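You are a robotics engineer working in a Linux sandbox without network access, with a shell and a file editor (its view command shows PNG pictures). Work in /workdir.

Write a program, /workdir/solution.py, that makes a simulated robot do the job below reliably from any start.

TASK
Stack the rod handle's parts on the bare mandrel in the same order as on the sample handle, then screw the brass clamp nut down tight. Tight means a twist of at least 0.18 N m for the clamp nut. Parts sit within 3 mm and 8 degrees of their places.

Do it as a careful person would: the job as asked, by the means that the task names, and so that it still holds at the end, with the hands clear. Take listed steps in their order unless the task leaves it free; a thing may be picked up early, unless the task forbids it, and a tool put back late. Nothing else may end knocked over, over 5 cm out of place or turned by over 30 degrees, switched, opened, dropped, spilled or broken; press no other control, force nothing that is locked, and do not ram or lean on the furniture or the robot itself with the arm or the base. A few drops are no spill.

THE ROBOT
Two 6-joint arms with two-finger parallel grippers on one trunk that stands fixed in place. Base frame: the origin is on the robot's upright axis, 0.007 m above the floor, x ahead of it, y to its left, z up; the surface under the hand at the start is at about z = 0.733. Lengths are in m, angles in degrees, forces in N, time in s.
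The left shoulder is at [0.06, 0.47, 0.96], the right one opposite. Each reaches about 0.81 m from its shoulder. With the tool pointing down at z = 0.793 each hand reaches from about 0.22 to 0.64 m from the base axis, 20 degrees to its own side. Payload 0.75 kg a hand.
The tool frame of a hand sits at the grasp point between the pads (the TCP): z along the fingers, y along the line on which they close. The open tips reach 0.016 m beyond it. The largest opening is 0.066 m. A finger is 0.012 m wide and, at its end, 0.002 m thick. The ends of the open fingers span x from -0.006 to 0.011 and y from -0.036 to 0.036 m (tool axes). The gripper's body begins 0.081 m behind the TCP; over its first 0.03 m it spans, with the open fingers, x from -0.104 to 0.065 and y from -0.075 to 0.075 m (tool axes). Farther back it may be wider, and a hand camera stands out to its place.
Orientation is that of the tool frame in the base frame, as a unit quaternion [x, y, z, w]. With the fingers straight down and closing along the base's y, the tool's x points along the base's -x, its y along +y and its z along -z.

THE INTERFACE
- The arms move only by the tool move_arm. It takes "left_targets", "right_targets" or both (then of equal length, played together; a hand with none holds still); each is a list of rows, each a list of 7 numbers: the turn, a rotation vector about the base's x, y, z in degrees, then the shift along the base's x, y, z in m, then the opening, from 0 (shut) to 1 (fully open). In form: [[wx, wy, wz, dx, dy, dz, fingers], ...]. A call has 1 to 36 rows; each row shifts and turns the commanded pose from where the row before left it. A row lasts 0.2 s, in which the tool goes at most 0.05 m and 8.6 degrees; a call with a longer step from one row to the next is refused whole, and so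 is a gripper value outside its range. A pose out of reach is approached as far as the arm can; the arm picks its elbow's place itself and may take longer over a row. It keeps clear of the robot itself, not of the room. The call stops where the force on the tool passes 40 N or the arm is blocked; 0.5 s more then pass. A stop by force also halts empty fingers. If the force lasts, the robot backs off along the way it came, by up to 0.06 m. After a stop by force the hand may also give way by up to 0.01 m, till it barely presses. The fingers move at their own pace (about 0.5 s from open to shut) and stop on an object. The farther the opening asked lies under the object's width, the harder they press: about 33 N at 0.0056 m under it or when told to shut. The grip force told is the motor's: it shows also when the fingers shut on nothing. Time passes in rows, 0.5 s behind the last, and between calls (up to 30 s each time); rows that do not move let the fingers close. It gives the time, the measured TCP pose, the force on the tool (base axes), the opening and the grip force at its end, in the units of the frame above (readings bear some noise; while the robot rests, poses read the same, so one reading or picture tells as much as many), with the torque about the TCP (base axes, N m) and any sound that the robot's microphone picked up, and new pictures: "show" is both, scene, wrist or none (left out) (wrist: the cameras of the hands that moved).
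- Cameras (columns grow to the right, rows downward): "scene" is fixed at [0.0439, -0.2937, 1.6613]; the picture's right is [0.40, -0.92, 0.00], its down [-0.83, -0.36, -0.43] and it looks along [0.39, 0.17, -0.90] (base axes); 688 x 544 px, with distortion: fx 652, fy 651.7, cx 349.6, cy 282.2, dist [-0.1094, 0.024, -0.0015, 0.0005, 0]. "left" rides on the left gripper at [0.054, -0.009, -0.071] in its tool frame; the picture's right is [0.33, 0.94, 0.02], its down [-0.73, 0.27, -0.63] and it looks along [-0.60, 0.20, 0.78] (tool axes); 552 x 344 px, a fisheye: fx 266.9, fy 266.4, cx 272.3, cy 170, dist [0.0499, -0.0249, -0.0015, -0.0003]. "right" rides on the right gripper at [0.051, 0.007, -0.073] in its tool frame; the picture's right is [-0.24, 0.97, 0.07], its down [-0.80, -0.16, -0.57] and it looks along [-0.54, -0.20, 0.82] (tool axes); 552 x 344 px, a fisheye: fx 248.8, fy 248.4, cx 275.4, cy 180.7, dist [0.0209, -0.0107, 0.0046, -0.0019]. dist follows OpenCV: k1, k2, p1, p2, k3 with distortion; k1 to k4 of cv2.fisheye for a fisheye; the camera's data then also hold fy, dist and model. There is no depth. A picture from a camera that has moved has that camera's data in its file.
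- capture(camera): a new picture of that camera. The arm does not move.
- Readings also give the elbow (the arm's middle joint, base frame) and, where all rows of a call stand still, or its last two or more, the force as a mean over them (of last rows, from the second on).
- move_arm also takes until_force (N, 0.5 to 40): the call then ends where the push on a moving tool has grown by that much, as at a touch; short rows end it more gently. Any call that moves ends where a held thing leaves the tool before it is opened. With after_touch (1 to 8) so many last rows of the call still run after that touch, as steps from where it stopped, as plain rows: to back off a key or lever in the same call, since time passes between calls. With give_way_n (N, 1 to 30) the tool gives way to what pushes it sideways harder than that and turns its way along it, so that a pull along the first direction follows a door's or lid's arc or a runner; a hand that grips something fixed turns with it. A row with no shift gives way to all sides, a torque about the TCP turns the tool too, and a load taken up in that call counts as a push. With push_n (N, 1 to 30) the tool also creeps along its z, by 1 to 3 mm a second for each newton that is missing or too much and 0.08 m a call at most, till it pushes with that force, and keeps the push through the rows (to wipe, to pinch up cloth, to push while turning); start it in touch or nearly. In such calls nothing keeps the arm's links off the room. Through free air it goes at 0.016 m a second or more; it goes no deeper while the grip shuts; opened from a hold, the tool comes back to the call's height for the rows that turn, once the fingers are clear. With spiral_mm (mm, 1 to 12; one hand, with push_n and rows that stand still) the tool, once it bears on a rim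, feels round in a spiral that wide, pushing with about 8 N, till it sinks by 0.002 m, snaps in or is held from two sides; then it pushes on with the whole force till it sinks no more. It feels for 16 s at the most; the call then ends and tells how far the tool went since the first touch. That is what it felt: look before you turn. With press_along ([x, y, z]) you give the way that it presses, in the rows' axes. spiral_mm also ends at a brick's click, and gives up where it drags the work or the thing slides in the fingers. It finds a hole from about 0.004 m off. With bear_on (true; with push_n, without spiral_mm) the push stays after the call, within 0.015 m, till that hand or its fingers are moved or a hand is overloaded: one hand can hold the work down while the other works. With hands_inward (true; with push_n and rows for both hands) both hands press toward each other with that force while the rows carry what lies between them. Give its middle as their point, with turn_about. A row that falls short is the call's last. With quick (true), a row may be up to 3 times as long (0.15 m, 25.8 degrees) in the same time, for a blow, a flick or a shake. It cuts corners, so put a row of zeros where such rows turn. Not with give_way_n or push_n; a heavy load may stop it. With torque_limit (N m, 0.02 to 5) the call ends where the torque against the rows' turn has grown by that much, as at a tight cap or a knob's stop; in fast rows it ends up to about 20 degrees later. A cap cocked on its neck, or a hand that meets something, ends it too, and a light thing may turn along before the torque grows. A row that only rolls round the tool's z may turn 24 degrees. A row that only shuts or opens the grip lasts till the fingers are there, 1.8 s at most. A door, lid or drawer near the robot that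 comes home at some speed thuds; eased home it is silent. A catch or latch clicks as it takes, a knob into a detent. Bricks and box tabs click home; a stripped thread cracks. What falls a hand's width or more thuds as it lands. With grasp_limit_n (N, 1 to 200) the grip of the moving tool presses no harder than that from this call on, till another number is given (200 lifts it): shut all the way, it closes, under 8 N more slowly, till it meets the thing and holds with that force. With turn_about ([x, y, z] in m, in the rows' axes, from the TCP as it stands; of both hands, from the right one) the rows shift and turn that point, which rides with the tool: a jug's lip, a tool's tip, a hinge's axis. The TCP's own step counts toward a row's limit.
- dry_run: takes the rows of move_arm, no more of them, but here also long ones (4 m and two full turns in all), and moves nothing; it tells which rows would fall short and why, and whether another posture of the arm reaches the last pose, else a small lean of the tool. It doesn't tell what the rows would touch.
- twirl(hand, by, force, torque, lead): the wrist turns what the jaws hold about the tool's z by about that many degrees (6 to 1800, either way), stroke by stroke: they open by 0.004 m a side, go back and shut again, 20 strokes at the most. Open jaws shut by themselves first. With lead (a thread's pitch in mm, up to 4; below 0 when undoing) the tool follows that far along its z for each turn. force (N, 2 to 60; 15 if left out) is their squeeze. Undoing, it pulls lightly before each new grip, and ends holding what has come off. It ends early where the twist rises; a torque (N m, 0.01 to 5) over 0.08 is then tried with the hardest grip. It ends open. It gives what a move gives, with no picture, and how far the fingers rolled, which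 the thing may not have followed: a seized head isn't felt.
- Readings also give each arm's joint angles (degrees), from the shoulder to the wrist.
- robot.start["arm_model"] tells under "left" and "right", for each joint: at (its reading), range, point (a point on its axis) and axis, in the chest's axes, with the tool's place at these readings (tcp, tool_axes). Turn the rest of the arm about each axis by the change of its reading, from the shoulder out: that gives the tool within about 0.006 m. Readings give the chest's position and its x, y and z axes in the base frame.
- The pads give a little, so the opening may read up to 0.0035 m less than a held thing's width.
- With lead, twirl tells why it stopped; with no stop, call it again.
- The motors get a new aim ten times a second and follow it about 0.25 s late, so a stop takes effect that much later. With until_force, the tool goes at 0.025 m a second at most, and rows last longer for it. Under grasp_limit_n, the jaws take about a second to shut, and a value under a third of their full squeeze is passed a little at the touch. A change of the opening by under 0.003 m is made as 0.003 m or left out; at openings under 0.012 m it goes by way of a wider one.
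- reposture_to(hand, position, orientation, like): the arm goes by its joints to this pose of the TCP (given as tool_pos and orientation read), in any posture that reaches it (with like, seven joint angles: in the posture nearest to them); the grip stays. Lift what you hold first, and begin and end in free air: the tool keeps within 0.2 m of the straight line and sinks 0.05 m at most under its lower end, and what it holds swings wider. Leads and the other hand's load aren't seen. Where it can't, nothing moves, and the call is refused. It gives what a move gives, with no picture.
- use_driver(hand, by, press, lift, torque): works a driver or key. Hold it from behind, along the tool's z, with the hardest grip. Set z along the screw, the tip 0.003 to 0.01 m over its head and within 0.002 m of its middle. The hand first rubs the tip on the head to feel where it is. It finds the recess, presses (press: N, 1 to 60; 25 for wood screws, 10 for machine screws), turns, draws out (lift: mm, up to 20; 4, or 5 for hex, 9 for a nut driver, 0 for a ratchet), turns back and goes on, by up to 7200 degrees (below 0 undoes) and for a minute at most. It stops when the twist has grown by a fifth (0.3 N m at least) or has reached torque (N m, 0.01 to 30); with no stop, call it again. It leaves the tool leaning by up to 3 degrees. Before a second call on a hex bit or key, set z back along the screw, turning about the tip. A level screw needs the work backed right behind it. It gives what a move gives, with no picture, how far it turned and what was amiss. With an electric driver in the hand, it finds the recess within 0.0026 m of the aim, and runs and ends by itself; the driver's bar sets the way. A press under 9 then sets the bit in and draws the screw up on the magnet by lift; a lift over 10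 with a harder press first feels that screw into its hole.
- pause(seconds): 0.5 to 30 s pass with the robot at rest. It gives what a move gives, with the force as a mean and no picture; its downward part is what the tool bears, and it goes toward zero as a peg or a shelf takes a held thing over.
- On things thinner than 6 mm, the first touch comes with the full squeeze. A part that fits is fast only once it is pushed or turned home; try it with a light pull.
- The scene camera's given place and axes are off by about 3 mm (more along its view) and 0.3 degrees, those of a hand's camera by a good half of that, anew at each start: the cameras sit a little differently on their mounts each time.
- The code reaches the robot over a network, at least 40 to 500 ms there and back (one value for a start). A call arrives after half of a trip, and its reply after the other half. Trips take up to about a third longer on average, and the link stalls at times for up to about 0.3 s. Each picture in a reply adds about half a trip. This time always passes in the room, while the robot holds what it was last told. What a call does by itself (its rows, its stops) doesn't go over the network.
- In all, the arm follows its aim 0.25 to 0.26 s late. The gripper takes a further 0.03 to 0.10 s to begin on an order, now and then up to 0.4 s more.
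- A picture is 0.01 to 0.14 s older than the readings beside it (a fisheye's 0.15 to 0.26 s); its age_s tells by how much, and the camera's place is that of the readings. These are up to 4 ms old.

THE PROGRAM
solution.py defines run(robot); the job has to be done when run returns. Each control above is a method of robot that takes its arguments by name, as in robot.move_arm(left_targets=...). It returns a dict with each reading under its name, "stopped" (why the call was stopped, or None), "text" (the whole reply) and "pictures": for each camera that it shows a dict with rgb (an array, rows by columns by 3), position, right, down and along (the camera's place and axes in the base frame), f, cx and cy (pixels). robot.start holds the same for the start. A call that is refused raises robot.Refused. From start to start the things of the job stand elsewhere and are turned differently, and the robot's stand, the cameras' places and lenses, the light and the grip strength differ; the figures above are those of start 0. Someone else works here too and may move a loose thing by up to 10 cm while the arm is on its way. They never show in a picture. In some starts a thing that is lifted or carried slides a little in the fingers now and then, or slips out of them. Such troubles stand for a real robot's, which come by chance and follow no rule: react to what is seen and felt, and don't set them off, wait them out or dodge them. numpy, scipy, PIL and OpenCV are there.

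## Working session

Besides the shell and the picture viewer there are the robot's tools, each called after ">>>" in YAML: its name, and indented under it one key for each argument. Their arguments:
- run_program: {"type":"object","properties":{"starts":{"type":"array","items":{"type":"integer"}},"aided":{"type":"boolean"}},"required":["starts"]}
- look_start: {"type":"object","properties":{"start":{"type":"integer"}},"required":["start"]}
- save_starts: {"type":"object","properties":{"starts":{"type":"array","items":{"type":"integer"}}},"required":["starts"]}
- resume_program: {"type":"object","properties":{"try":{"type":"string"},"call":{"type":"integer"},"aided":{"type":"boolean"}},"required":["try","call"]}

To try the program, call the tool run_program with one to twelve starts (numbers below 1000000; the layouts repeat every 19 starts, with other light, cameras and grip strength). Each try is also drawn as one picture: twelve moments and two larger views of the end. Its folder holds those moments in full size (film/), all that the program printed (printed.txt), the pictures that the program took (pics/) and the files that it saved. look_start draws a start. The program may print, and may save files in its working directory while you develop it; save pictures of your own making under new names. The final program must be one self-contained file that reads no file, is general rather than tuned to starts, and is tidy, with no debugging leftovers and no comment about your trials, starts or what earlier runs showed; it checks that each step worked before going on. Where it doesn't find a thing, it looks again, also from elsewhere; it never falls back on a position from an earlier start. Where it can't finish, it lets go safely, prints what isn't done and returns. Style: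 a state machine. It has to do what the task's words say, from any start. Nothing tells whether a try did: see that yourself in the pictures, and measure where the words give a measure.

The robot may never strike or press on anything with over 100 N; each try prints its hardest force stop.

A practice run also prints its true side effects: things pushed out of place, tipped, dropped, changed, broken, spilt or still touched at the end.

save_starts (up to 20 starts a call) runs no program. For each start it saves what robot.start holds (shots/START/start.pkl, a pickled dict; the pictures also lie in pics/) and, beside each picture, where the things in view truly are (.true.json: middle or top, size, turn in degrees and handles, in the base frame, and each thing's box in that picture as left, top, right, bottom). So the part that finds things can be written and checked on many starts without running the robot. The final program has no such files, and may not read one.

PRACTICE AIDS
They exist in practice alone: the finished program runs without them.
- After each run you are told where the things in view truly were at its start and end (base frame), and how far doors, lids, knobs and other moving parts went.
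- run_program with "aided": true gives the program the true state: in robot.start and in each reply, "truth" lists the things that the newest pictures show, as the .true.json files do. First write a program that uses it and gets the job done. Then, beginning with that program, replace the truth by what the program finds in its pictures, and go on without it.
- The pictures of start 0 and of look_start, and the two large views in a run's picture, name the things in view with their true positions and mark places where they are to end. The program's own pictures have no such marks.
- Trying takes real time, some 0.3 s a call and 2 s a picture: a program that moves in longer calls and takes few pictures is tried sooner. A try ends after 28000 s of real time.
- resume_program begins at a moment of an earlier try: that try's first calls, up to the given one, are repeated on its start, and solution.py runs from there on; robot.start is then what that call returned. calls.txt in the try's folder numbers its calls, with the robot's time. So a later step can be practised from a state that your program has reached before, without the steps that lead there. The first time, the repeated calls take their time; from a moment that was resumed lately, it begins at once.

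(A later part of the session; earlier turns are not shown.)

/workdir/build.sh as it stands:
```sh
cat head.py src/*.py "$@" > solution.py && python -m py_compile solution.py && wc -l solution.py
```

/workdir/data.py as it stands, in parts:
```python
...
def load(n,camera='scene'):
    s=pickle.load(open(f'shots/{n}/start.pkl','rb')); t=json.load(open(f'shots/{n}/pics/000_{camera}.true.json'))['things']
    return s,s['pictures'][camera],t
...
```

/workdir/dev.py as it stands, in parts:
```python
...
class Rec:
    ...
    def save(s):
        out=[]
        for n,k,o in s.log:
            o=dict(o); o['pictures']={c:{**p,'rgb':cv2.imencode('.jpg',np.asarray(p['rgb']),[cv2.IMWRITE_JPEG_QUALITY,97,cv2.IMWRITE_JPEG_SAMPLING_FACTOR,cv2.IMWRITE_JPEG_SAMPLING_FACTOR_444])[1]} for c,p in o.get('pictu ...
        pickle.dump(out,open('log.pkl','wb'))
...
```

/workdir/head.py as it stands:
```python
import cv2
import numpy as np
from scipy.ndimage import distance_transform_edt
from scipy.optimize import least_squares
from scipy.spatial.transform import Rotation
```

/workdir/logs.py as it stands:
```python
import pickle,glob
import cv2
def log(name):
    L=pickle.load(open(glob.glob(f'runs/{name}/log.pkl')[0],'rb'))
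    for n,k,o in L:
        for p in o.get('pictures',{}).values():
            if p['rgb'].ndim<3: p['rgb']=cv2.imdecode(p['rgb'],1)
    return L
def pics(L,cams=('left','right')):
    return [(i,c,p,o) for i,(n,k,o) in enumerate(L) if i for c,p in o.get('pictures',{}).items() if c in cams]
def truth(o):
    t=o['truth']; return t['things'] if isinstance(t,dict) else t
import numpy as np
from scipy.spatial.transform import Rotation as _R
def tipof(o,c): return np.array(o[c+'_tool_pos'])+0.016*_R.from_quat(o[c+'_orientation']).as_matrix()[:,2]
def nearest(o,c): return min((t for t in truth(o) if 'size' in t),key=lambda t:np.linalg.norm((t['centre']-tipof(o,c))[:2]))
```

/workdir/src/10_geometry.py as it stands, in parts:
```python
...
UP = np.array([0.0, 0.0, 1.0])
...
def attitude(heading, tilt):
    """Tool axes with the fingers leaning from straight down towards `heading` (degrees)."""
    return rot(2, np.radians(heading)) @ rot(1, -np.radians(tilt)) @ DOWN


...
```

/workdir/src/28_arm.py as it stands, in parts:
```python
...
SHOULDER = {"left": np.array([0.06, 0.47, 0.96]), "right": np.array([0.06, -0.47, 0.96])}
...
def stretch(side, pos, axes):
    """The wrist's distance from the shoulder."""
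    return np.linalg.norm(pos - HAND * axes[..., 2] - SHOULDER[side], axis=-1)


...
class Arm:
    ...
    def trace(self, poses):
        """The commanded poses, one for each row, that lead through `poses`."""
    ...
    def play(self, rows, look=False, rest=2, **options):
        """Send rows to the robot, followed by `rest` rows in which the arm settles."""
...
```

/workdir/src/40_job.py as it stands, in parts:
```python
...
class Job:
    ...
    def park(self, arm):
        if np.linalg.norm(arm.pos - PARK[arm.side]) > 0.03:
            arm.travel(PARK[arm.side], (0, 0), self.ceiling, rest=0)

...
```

>>> run_program:
  starts: [0,1]
  aided: true

```text
start 0: the program ran to its end; ended at 312 s after 192 calls; force stops 0; side effects: none; picture: runs/017_start0/film.png
truly, at the start (base frame, m): mandrel stand middle [0.412, -0.026, 0.845], turned -83.0 degrees; butt ring middle [0.222, -0.181, 0.739], turned -4.0 degrees; trim ring middle [0.259, 0.012, 0.737], turned 38.0 degrees; long cork grip middle [0.342, -0.15, 0.755], turned -107.0 degrees; burl ring middle [0.437, -0.159, 0.738], turned 164.0 degrees; trim ring middle [0.332, -0.299, 0.737], turned 5.0 degrees; rod reel seat middle [0.389, -0.217, 0.761], turned 69.0 degrees; trim ring middle [0.331, -0.247, 0.737], turned -32.0 degrees; short cork grip middle [0.28, 0.068, 0.745], turned 4.0 degrees; burl ring middle [0.269, 0.115, 0.738], turned 107.0 degrees; winding check middle [0.323, 0.004, 0.737], turned -147.0 degrees; clamp nut middle [0.312, -0.053, 0.74], turned -22.0 degrees; sample rod handle middle [0.409, 0.091, 0.847], turned -101.0 degrees; lid middle [0.541, -0.097, 0.943], turned -94.0 degrees; water bottle middle [0.541, -0.097, 0.839], turned -94.0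 degrees; spooler plug middle [0.579, 0.016, 0.795], turned -96.0 degrees
truly, at the end (base frame, m): mandrel stand middle [0.412, -0.026, 0.845], turned -83.0 degrees; butt ring middle [0.222, -0.181, 0.739], turned -4.0 degrees; trim ring middle [0.259, 0.012, 0.737], turned 38.0 degrees; long cork grip middle [0.342, -0.15, 0.755], turned -107.0 degrees; burl ring middle [0.437, -0.159, 0.738], turned 164.0 degrees; trim ring middle [0.332, -0.299, 0.737], turned 5.0 degrees; rod reel seat middle [0.389, -0.217, 0.761], turned 69.0 degrees; trim ring middle [0.331, -0.247, 0.737], turned -32.0 degrees; short cork grip middle [0.28, 0.068, 0.745], turned 4.0 degrees; burl ring middle [0.269, 0.115, 0.738], turned 107.0 degrees; winding check middle [0.323, 0.004, 0.737], turned -147.0 degrees; clamp nut middle [0.312, -0.053, 0.74], turned -22.0 degrees; power switch middle [0.54, -0.562, 0.835], turned to 12.0 degrees (shut -12.0, open 12.0); speed dial middle [0.572, -0.572, 0.834], turned to 0.0 degrees (shut 0.0, open 240.0); jog button middle [0.541, -0.561, 0.809], slid to -0.0 (shut 0.0, open 0.004); drag knob middle [0.6, -0.585, 0.834], turned to 120.0 degrees (shut 0.0, open 240.0)
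truly, parts that move: speed dial turns from 0 (shut) to 240 (open) degrees: 0 at the start, 0 to 0 on the way, 0 at the end; drag knob turns from 0 (shut) to 240 (open) degrees: 120 at the start, 120 to 120 on the way, 120 at the end; power switch turns from -12 (shut) to 12 (open) degrees: 12 at the start, 12 to 12 on the way, 12 at the end; run switch turns from -22 (shut) to 22 (open) degrees: -22 at the start, -22 to -22 on the way, -22 at the end; jog button slides from 0 (shut) to 4 (open) mm: -0 at the start, -0 to -0 on the way, -0 at the end
right 0.59 arrive [ 0.1  -3.07 -4.11  0.3   2.48 -0.3 ]
q2 [ -0.4  -0.2 -11.5] [  0.9  -0.6 -23.3] [ 0.4  0.  -9.1] [ 0.4  0.7 -0.4] [ 0.4 -1.1 -6.6] [-0.1  0.4 -3. ] [-0.1  0.   0. ] [ 0.6  0.6 -3. ] [-0.3 -0.1 -2.4] [ 0.1 -0.7 -1.8] [ 0.   0.8 -3.9]
q5 [-0.1  0.1  2.4  0.   0.  -0.6 -0.7 -0.7  0.  -1.7  0.7  0.   1.4  0.   0.6 -2.1  1.6 -1.5  0.   0. ]
q4 [ 0.  -1.5  0.2  0.   0.   2.1  0.   0.   0.   0.  -1.9  0.2  2.1 -1.4  0.3  0.   0.2]
q2 [-0.2  0.2 -3.2] [-0.1  0.2 -0.8] [-0.2  1.5  1.9] [ 0.2 -0.3  1.2] [-0.5 -0.8  2.5] [0.9 0.2 2.2] [-0.1  0.2 13. ] [-0.2  0.6 10.1] [ 0.2  0.2 -0.1] [ 0.3  0.3 -0.5] [ 0.5  0.4 -2.4] [-0.6 -0.2 -9.9] [ -0.1   0.1 -12.1]
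[-0.1   2.33 -1.51  1.    1.58 -0.3 ]
left 0.575 arrive [ 0.1  -3.93 -2.9  -0.2   2.04 -0.  ]
q2 [ 0.2 -0.3 -7.7] [  1.2  -0.  -22.1] [  0.3  -0.3 -11.3] [-0.5  0.2 -4.4] [ 0.1 -0.2 -5.9] [ 0.3  0.2 -1.8] [ 0.8 -0.5 -3.7] [-0.1  0.   0. ] [ 0.5  0.6 -1.8] [ 0.  -0.1 -1.6] [-0.2 -0.5 -2.7]
q5 [ 0.   0.7  1.1  1.5 -0.2 -0.9 -1.  -1.1 -0.1 -1.4  0.   0.8  1.3  0.   1.4 -3.6  1.4 -0.6  0.   0. ]
q4 [ 0.  -1.4  0.   0.  -0.1  1.3  0.   0.   0.   0.  -1.5 -0.1  2.  -1.5  2.   0.   0. ]
q2 [ 0.   0.  -0.3] [0.1 0.  0. ] [0.2 0.1 0.1] [-0.1  0.1  2.3] [-0.1  0.4  1.3] [ 1.1 -0.2  5.7] [-0.6  0.1  6.8] [-0.6  0.6  8.4] [ 1.1 -0.8  0.3] [ 0.1  0.2 -0.9] [-0.6 -0.5 -2.7] [-0.5  0.4 -9.3] [ -0.1   0.2 -13. ]
[-0.    2.47 -2.1   0.1   2.34 -0.1 ]
right 0.5 arrive [ 0.1  -4.75 -1.39  0.3   1.23 -0.2 ]
q2 [ 1.4 -0.1 -7.6] [  0.7  -0.8 -13.8] [ 1.3 -0.4 -9.5] [ 0.1 -0.1 -2.7] [-0.2  0.2 -2.2] [ 0.4  0.1 -2.7] [ 0.  -0.1 -3.2] [ 0.2 -0.2 -0.8] [ 0.2  0.1 -3.1] [-0.2  0.1 -0.8] [ 0.1  0.  -0.1]
q5 [ 0.   0.3  1.6  0.   0.  -0.1 -1.1  0.  -0.6 -0.9  0.  -0.1  0.9  0.   0.1 -0.1  0.9 -2.7  0.   0. ]
q4 [-0.4  0.  -2.3  0.   1.3  0.   1.5  1.5 -0.3  0.  -1.6  0.   2.  -2.4  1.4  0.   1.5]
q2 [0. 0. 0.] [ 0.1  0.5 -1.4] [-0.  -0.2 -0.8] [-0.2  0.  -0.1] [-0.  -0.4 -0.2] [-0.4 -0.1  4.7] [-0.6  0.1  8.3] [-0.4 -0.   7.7] [0.9 0.2 0.1] [-0.4 -0.4 -0.4] [ 0.1  0.1 -5.2] [ 0.4  0.1 -8.5] [ 0.1 -0.1 -5.6]
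[-0.2   1.45 -0.59  0.8   1.23 -0.3 ]

start 1: the program ran to its end; ended at 271 s after 192 calls; force stops 0; side effects: none; picture: runs/017_start1/film.png
truly, at the start (base frame, m): mandrel stand middle [0.495, -0.032, 0.851], turned -100.0 degrees; butt ring middle [0.403, -0.186, 0.745], turned 86.0 degrees; trim ring middle [0.416, 0.036, 0.743], turned -79.0 degrees; long cork grip middle [0.374, -0.03, 0.761], turned -119.0 degrees; burl ring middle [0.414, -0.073, 0.744], turned -5.0 degrees; trim ring middle [0.399, -0.286, 0.743], turned -75.0 degrees; rod reel seat middle [0.453, -0.29, 0.767], turned -1.0 degrees; trim ring middle [0.452, -0.131, 0.743], turned 85.0 degrees; short cork grip middle [0.48, 0.049, 0.751], turned -9.0 degrees; burl ring middle [0.457, -0.187, 0.744], turned -167.0 degrees; winding check middle [0.524, -0.181, 0.744], turned -33.0 degrees; clamp nut middle [0.346, -0.112, 0.746], turned -76.0 degrees; sample rod handle middle [0.531, 0.113, 0.853], turned -87.0 degrees; lid middle [0.608, -0.029, 0.949], turned -99.0 degrees; water bottle middle [0.608, -0.029, 0.845], turned -99.0 degrees; power switch middle [0.686, -0.524, 0.841], turned to 12.0 degrees (shut -12.0, open 12.0)
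truly, at the end (base frame, m): mandrel stand middle [0.495, -0.032, 0.851], turned -100.0 degrees; butt ring middle [0.403, -0.186, 0.745], turned 86.0 degrees; trim ring middle [0.416, 0.036, 0.743], turned -79.0 degrees; long cork grip middle [0.374, -0.03, 0.761], turned -119.0 degrees; burl ring middle [0.414, -0.073, 0.744], turned -5.0 degrees; trim ring middle [0.399, -0.286, 0.743], turned -75.0 degrees; rod reel seat middle [0.453, -0.29, 0.767], turned -1.0 degrees; trim ring middle [0.452, -0.131, 0.743], turned 85.0 degrees; short cork grip middle [0.48, 0.049, 0.751], turned -9.0 degrees; burl ring middle [0.457, -0.187, 0.744], turned -167.0 degrees; winding check middle [0.524, -0.181, 0.744], turned -33.0 degrees; clamp nut middle [0.346, -0.112, 0.746], turned -76.0 degrees; power switch middle [0.686, -0.524, 0.841], turned to 12.0 degrees (shut -12.0, open 12.0); jog button middle [0.687, -0.523, 0.815], slid to -0.0 (shut 0.0, open 0.004); speed dial middle [0.719, -0.531, 0.84], turned to 0.0 degrees (shut 0.0, open 240.0); motor shaft middle [0.644, -0.668, 0.823], turned to -0.0 degrees (shut 0.0, open 360.0)
truly, parts that move: power switch turns from -12 (shut) to 12 (open) degrees: 12 at the start, 12 to 12 on the way, 12 at the end; speed dial turns from 0 (shut) to 240 (open) degrees: 0 at the start, 0 to 0 on the way, 0 at the end; jog button slides from 0 (shut) to 4 (open) mm: -0 at the start, -0 to -0 on the way, -0 at the end; drag knob turns from 0 (shut) to 240 (open) degrees: 120 at the start, 120 to 120 on the way, 120 at the end; motor shaft turns from 0 (shut) to 360 (open) degrees: -0 at the start, -0 to -0 on the way, -0 at the end
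right 0.59 arrive [ 0.1  -4.37 -1.21  0.3   0.78  0.  ]
q2 [ 0.5 -0.  -7.5] [  1.5  -0.3 -23.7] [-0.   0.1 -7.7] [ 0.7  0.1 -8.2] [ 0.3 -0.2 -3.3] [-0.5 -0.1 -3.1] [ 0.   0.  -0.9] [ 0.4 -0.2 -3.4] [ 0.   0.  -0.5] [-0.2  0.3 -5.1] [ 0.1 -0.4  0.2]
q5 [ 0.7  0.4  1.7  0.5  0.  -1.  -1.  -1.  -0.5  0.2 -0.5  0.6  0.   1.5  0.5 -2.4  3.3 -2.5 -0.1  0. ]
q4 [ 0.  -1.2  0.   0.   0.2  0.   1.7  0.   0.   0.  -1.1 -0.   2.6 -2.7 -0.   2.   0. ]
q2 [-0.3  0.4 -3.9] [-0.1 -0.2 -0.9] [-0.3  0.6  0.3] [-0.2 -0.8  1.9] [ 0.2 -0.1  0.6] [0.4 0.  5. ] [ 0.  -0.1 13.2] [-0.6 -0.2  9.8] [-0.1  0.1  2.1] [-0.1  0.4 -4. ] [-0.2 -0.2 -3.3] [ 0.4 -0.  -9.5] [  0.8  -0.  -11.9]
[-0.1   1.63  0.09  0.6   0.28  0.  ]
left 0.575 arrive [ 0.3  -4.33 -2.6  -0.3   2.04  0.3 ]
q2 [  0.4  -1.9 -12.3] [  2.1   0.1 -17.8] [  0.7  -0.  -10.6] [ 0.2  0.3 -6. ] [ 0.4 -0.3 -1.2] [-0.6  0.2 -6.4] [ 0.3 -0.3 -1.3] [ 0.   0.  -0.1] [-0.9 -0.  -6.8] [0.2 0.  0. ] [ 1.2 -0.1 -0.5]
q5 [ 0.   0.3  1.9  0.1  0.  -0.2 -0.7 -2.8 -0.4 -0.1  0.   0.   0.5  0.   2.5 -2.3  2.2  0.3 -2.1  0. ]
q4 [ 0.   0.  -1.4 -0.2  0.3  0.   2.3  0.   0.  -0.6  0.1 -0.1  0.4 -0.4  0.4  0.   0. ]
q2 [0.2 0.  0. ] [-0.1  1.  -1. ] [ 0.3 -0.   0. ] [-0.1  0.1 -0. ] [-0.7 -0.1  0.4] [0.  0.1 0.2] [ 0.3 -0.1 10.1] [-0.4 -0.5 11.3] [0.9 1.  0.4] [ 0.2  0.  -1.4] [-0.7 -0.3 -0.8] [ 0.5 -0.2 -8.1] [  0.    0.3 -12. ]
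[ 0.2   2.37 -2.4   0.1   2.34  0.3 ]
right 0.5 arrive [ 0.   -4.95 -1.09  0.4   0.93 -0.2 ]
q2 [ 1.   0.2 -8.1] [  1.   -1.  -15.4] [ 0.8  0.3 -9. ] [ 0.4  0.1 -2.8] [-0.2 -0.3 -3.1] [ 0.3 -0.1 -2.9] [ 0.   0.  -0.4] [ 0.1  0.1 -3.2] [ 0.1  0.  -0.1] [-0.1 -0.  -2.9] [ 0.   0.  -0.1]
q5 [ 0.1  0.   0.9  0.3  0.1  0.1  0.  -2.1  0.   0.   0.   0.   0.4  0.5  0.  -0.1 -0.1  0.   0.   0. ]
q4 [ 0.   0.  -2.   1.   0.   1.1  0.   1.4  0.   0.   0.  -2.6  2.8 -2.3  1.1  0.   1. ]
q2 [0. 0. 0.] [-0.1 -0.2 -1.2] [-0.   0.3 -1.2] [-0.5  0.4  0. ] [ 0.  -0.2  0. ] [-0.3 -0.1  5. ] [-0.3 -0.   7.1] [ 0.2 -0.1 10. ] [0. 0. 0.] [ 0.   0.1 -0.1] [ 0.5  0.2 -6.8] [ 0.5  0.2 -8. ] [ 0.1  0.2 -7.1]
[-0.1   1.45 -0.49  0.8   0.73 -0.1 ]
```

```bash
cd /workdir && cat > exp.py <<'E'
def run(robot):
    r=Rec(robot); j=Job(r)
    try:
        for side,L,tilt in (('right',0.57,5),):
            a=j.arms[side]; j.park(a)
            x=0.3
            while stretch(side,SHOULDER[side]+[x,0,0.04],attitude(0,tilt))<L: x+=0.001
            p=SHOULDER[side]+[x,0,0.04]
            a.play(a.trace([(p+0.05*UP,attitude(0,tilt),0.04),(p,attitude(0,tilt),0.01)]))
            def mv(d,n=1,rest=2,**k):
                a.play([(a.aim+np.array(d)*0.001*i/n,a.aim_axes) for i in range(1,n+1)],rest=rest,**k); return (a.pos-p)*1000
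            def show(name,X):
                X=np.array(X); print(name); print((X-X[0]).T.round(1))
            show('zero',[mv([0,0,0]) for _ in range(6)])
            show('tiny',[mv([0,0,-0.01]) for _ in range(14)])
            show('0.2',[mv([0,0,-0.2]) for _ in range(16)])
            show('0.5',[mv([0,0,-0.5]) for _ in range(16)])
            show('2',[mv([0,0,-2]) for _ in range(14)])
            show('2 in 10 rows',[mv([0,0,-2],10) for _ in range(12)])
            show('y0.2',[mv([0,0.2,0]) for _ in range(26)])
            show('2 until',[mv([0,0,-2],2,until_force=30) for _ in range(10)])
    finally: r.save()
E
sh build.sh dev.py exp.py
```

```text
861 solution.py
```

>>> run_program:
  starts: [0]
  aided: true

```text
start 0: the program ran to its end; ended at 204 s after 116 calls; force stops 0; side effects: none; picture: runs/018_start0/film.png
truly, at the start (base frame, m): mandrel stand middle [0.412, -0.026, 0.845], turned -83.0 degrees; butt ring middle [0.222, -0.181, 0.739], turned -4.0 degrees; trim ring middle [0.259, 0.012, 0.737], turned 38.0 degrees; long cork grip middle [0.342, -0.15, 0.755], turned -107.0 degrees; burl ring middle [0.437, -0.159, 0.738], turned 164.0 degrees; trim ring middle [0.332, -0.299, 0.737], turned 5.0 degrees; rod reel seat middle [0.389, -0.217, 0.761], turned 69.0 degrees; trim ring middle [0.331, -0.247, 0.737], turned -32.0 degrees; short cork grip middle [0.28, 0.068, 0.745], turned 4.0 degrees; burl ring middle [0.269, 0.115, 0.738], turned 107.0 degrees; winding check middle [0.323, 0.004, 0.737], turned -147.0 degrees; clamp nut middle [0.312, -0.053, 0.74], turned -22.0 degrees; sample rod handle middle [0.409, 0.091, 0.847], turned -101.0 degrees; lid middle [0.541, -0.097, 0.943], turned -94.0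 degrees; water bottle middle [0.541, -0.097, 0.839], turned -94.0 degrees; spooler plug middle [0.579, 0.016, 0.795], turned -96.0 degrees
truly, at the end (base frame, m): mandrel stand middle [0.412, -0.026, 0.845], turned -83.0 degrees; butt ring middle [0.222, -0.181, 0.739], turned -4.0 degrees; trim ring middle [0.259, 0.012, 0.737], turned 38.0 degrees; long cork grip middle [0.342, -0.15, 0.755], turned -107.0 degrees; burl ring middle [0.437, -0.159, 0.738], turned 164.0 degrees; trim ring middle [0.332, -0.299, 0.737], turned 5.0 degrees; rod reel seat middle [0.389, -0.217, 0.761], turned 69.0 degrees; trim ring middle [0.331, -0.247, 0.737], turned -32.0 degrees; short cork grip middle [0.28, 0.068, 0.745], turned 4.0 degrees; burl ring middle [0.269, 0.115, 0.738], turned 107.0 degrees; winding check middle [0.323, 0.004, 0.737], turned -147.0 degrees; clamp nut middle [0.312, -0.053, 0.74], turned -22.0 degrees; power switch middle [0.54, -0.562, 0.835], turned to 12.0 degrees (shut -12.0, open 12.0); speed dial middle [0.572, -0.572, 0.834], turned to 0.0 degrees (shut 0.0, open 240.0); drag knob middle [0.6, -0.585, 0.834], turned to 120.0 degrees (shut 0.0, open 240.0); jog button middle [0.541, -0.561, 0.809], slid to -0.0 (shut 0.0, open 0.004)
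truly, parts that move: power switch turns from -12 (shut) to 12 (open) degrees: 12 at the start, 12 to 12 on the way, 12 at the end; speed dial turns from 0 (shut) to 240 (open) degrees: 0 at the start, 0 to 0 on the way, 0 at the end; drag knob turns from 0 (shut) to 240 (open) degrees: 120 at the start, 120 to 120 on the way, 120 at the end; jog button slides from 0 (shut) to 4 (open) mm: -0 at the start, -0 to -0 on the way, -0 at the end
zero
[[0. 0. 0. 0. 0. 0.]
 [0. 0. 0. 0. 0. 0.]
 [0. 0. 0. 0. 0. 0.]]
tiny
[[0.  0.  0.  0.  0.  0.  0.  0.  0.  0.  0.  0.  0.  0. ]
 [0.  0.  0.  0.  0.  0.  0.  0.  0.  0.  0.  0.  0.  0. ]
 [0.  0.  0.  0.  0.  0.  0.1 0.1 0.1 0.1 0.1 0.1 0.1 0.1]]
0.2
[[ 0.  -0.5 -0.5 -0.5 -0.5 -1.  -1.  -1.  -1.4 -1.5 -1.5 -1.4 -1.4 -1.4 -1.4 -1.4]
 [ 0.  -0.2 -0.2 -0.2 -0.2  0.   0.   0.   0.   0.2  0.2  0.2  0.2  0.2  0.2  0.2]
 [ 0.  -1.7 -1.7 -1.7 -1.7 -3.8 -3.8 -3.8 -4.2 -4.8 -4.8 -4.7 -4.7 -4.7 -4.7 -4.7]]
0.5
[[ 0.   0.   0.5  0.6  0.4  0.4 -0.  -0.5 -0.5 -0.2 -0.2 -0.2 -0.3 -0.2 -0.3 -0.3]
 [ 0.   0.   0.1  0.1 -0.3 -0.3 -0.2 -0.1 -0.1 -0.1 -0.1 -0.1 -0.2 -0.2 -0.3 -0.3]
 [ 0.   0.   0.3  0.3 -2.  -2.  -3.7 -4.5 -4.5 -4.6 -4.6 -4.6 -5.4 -5.9 -7.1 -7.1]]
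2
[[  0.   -1.   -0.4  -0.7  -0.7  -0.9   0.2  -0.5  -0.6  -0.9  -0.9  -1.5  -2.   -1.4]
 [  0.    0.1   0.2   0.1   0.1   0.2   0.2   0.1  -0.1   0.2   0.1   0.3   0.2   0.2]
 [  0.   -4.4  -4.3  -7.   -9.8 -11.1 -11.3 -14.1 -16.  -18.2 -20.7 -23.6 -25.8 -27.1]]
2 in 10 rows
[[  0.    0.    0.4  -0.4   0.2   1.   -0.4  -0.   -0.5  -0.1   0.7  -0.6]
 [  0.    0.3   0.3   0.1   0.1   0.    0.4   0.2   0.3   0.3   0.2   0.3]
 [  0.   -2.2  -2.5  -5.5  -6.8  -7.2  -9.8 -11.  -13.6 -14.3 -15.5 -18.8]]
y0.2
[[ 0.   0.1  0.1  0.1  0.1  0.1  0.1  0.1  0.1  0.2  0.1  0.   0.   0.   0.  -0.3 -0.2 -0.4 -0.4 -0.4 -0.4 -0.4  0.   0.   0.   0. ]
 [ 0.  -0.  -0.  -0.  -0.  -0.   0.1  0.1  0.1  0.1  0.1  0.3  0.4  0.4  0.4  1.5  2.   2.3  2.7  2.8  2.8  2.8  3.4  3.4  3.4  3.4]
 [ 0.   0.   0.   0.   0.   0.   0.   0.   0.   0.1  0.  -0.1 -0.2 -0.2 -0.1 -0.5 -0.5 -0.3 -0.3 -0.3 -0.4 -0.3 -0.4 -0.4 -0.4 -0.4]]
2 until
[[  0.    1.   -0.1  -0.5  -0.1  -1.4  -0.8  -0.3  -0.    0.4]
 [  0.   -0.    0.4   0.3   0.3   0.2   0.3   0.2   0.2   0.2]
 [  0.    0.   -3.9  -6.4  -6.7  -9.8  -9.8 -11.3 -12.  -13.1]]
```

```bash
cd /workdir && python - <<'E'
from logs import *
L=pickle.load(open('runs/016_start0/log.pkl','rb'))
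for i in [11,12,13,14,15,75,76,77,78,79,196,199,200,201,202,232,233,234,235,236]:
    o=L[i][2]; print(i,(tipof(o,'right')*1000).round(1),o['right_force'],o['right_moment'])
for t in truth(L[3][2]): print(t['name'],t.get('size'))
E
```

```text
11 [ 214.5 -180.9  758.1] [1.0, 1.2, 2.3] [-0.12, 0.16, 0.03]
12 [ 215.9 -181.4  742.3] [-8.0, -10.1, 14.2] [0.29, -0.22, -0.02]
13 [ 216.  -181.1  742.3] [-7.0, -12.9, 22.0] [0.26, -0.12, 0.04]
14 [ 216.2 -180.5  742.3] [-11.3, -18.3, 30.1] [0.36, -0.25, -0.07]
15 [ 218.  -174.3  741.8] [-6.2, -4.7, 17.5] [0.21, -0.1, 0.11]
75 [259.5   6.7 748.3] [-4.0, -6.3, 3.4] [-0.15, 0.03, 0.03]
76 [259.8   7.4 745.2] [-4.1, -7.9, 4.7] [-0.15, 0.05, 0.02]
77 [259.9   7.6 745.1] [-3.9, -11.0, 6.9] [-0.21, 0.04, 0.0]
78 [261.6   9.8 744.8] [-6.6, -16.5, 11.7] [0.02, -0.25, -0.18]
79 [262.8  11.4 744.6] [-2.1, -8.0, 7.9] [-0.24, 0.18, 0.12]
196 [ 343.8 -161.4  745.9] [-3.8, -3.0, 2.4] [-0.16, 0.14, -0.05]
199 [ 346.1 -158.9  736.1] [1.7, 0.8, 2.7] [-0.15, 0.11, -0.02]
200 [ 346.1 -158.5  735.7] [-8.9, -7.4, 10.8] [-0.08, 0.01, -0.01]
201 [ 346.3 -158.5  735.7] [-12.0, -10.3, 17.1] [-0.21, 0.1, -0.06]
202 [ 348.7 -158.8  735.6] [-7.7, -8.6, 14.2] [-0.31, 0.19, -0.01]
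232 [ 434.3 -170.4  740.1] [-3.0, -2.8, 3.0] [-0.15, 0.13, 0.03]
233 [ 435.  -169.8  737.1] [-6.9, -6.6, 3.9] [-0.03, -0.04, -0.04]
234 [ 436.  -169.3  737.3] [-12.6, -11.7, 11.1] [0.14, -0.24, -0.05]
235 [ 436.1 -169.5  737.1] [-2.3, -0.9, 17.3] [-0.05, -0.12, -0.08]
236 [ 438.3 -168.6  736.9] [-0.9, -2.5, 10.1] [-0.1, 0.0, 0.02]
mandrel stand [0.093, 0.093, 0.225]
butt ring [0.028, 0.028, 0.013]
trim ring [0.026, 0.026, 0.007]
long cork grip [0.026, 0.026, 0.045]
burl ring [0.026, 0.026, 0.011]
trim ring [0.026, 0.026, 0.007]
rod reel seat [0.024, 0.024, 0.056]
trim ring [0.026, 0.026, 0.007]
short cork grip [0.026, 0.026, 0.024]
burl ring [0.026, 0.026, 0.011]
winding check [0.022, 0.022, 0.009]
clamp nut [0.027, 0.027, 0.014]
power switch None
take-up spool [0.067, 0.067, 0.097]
jog button None
speed dial None
```

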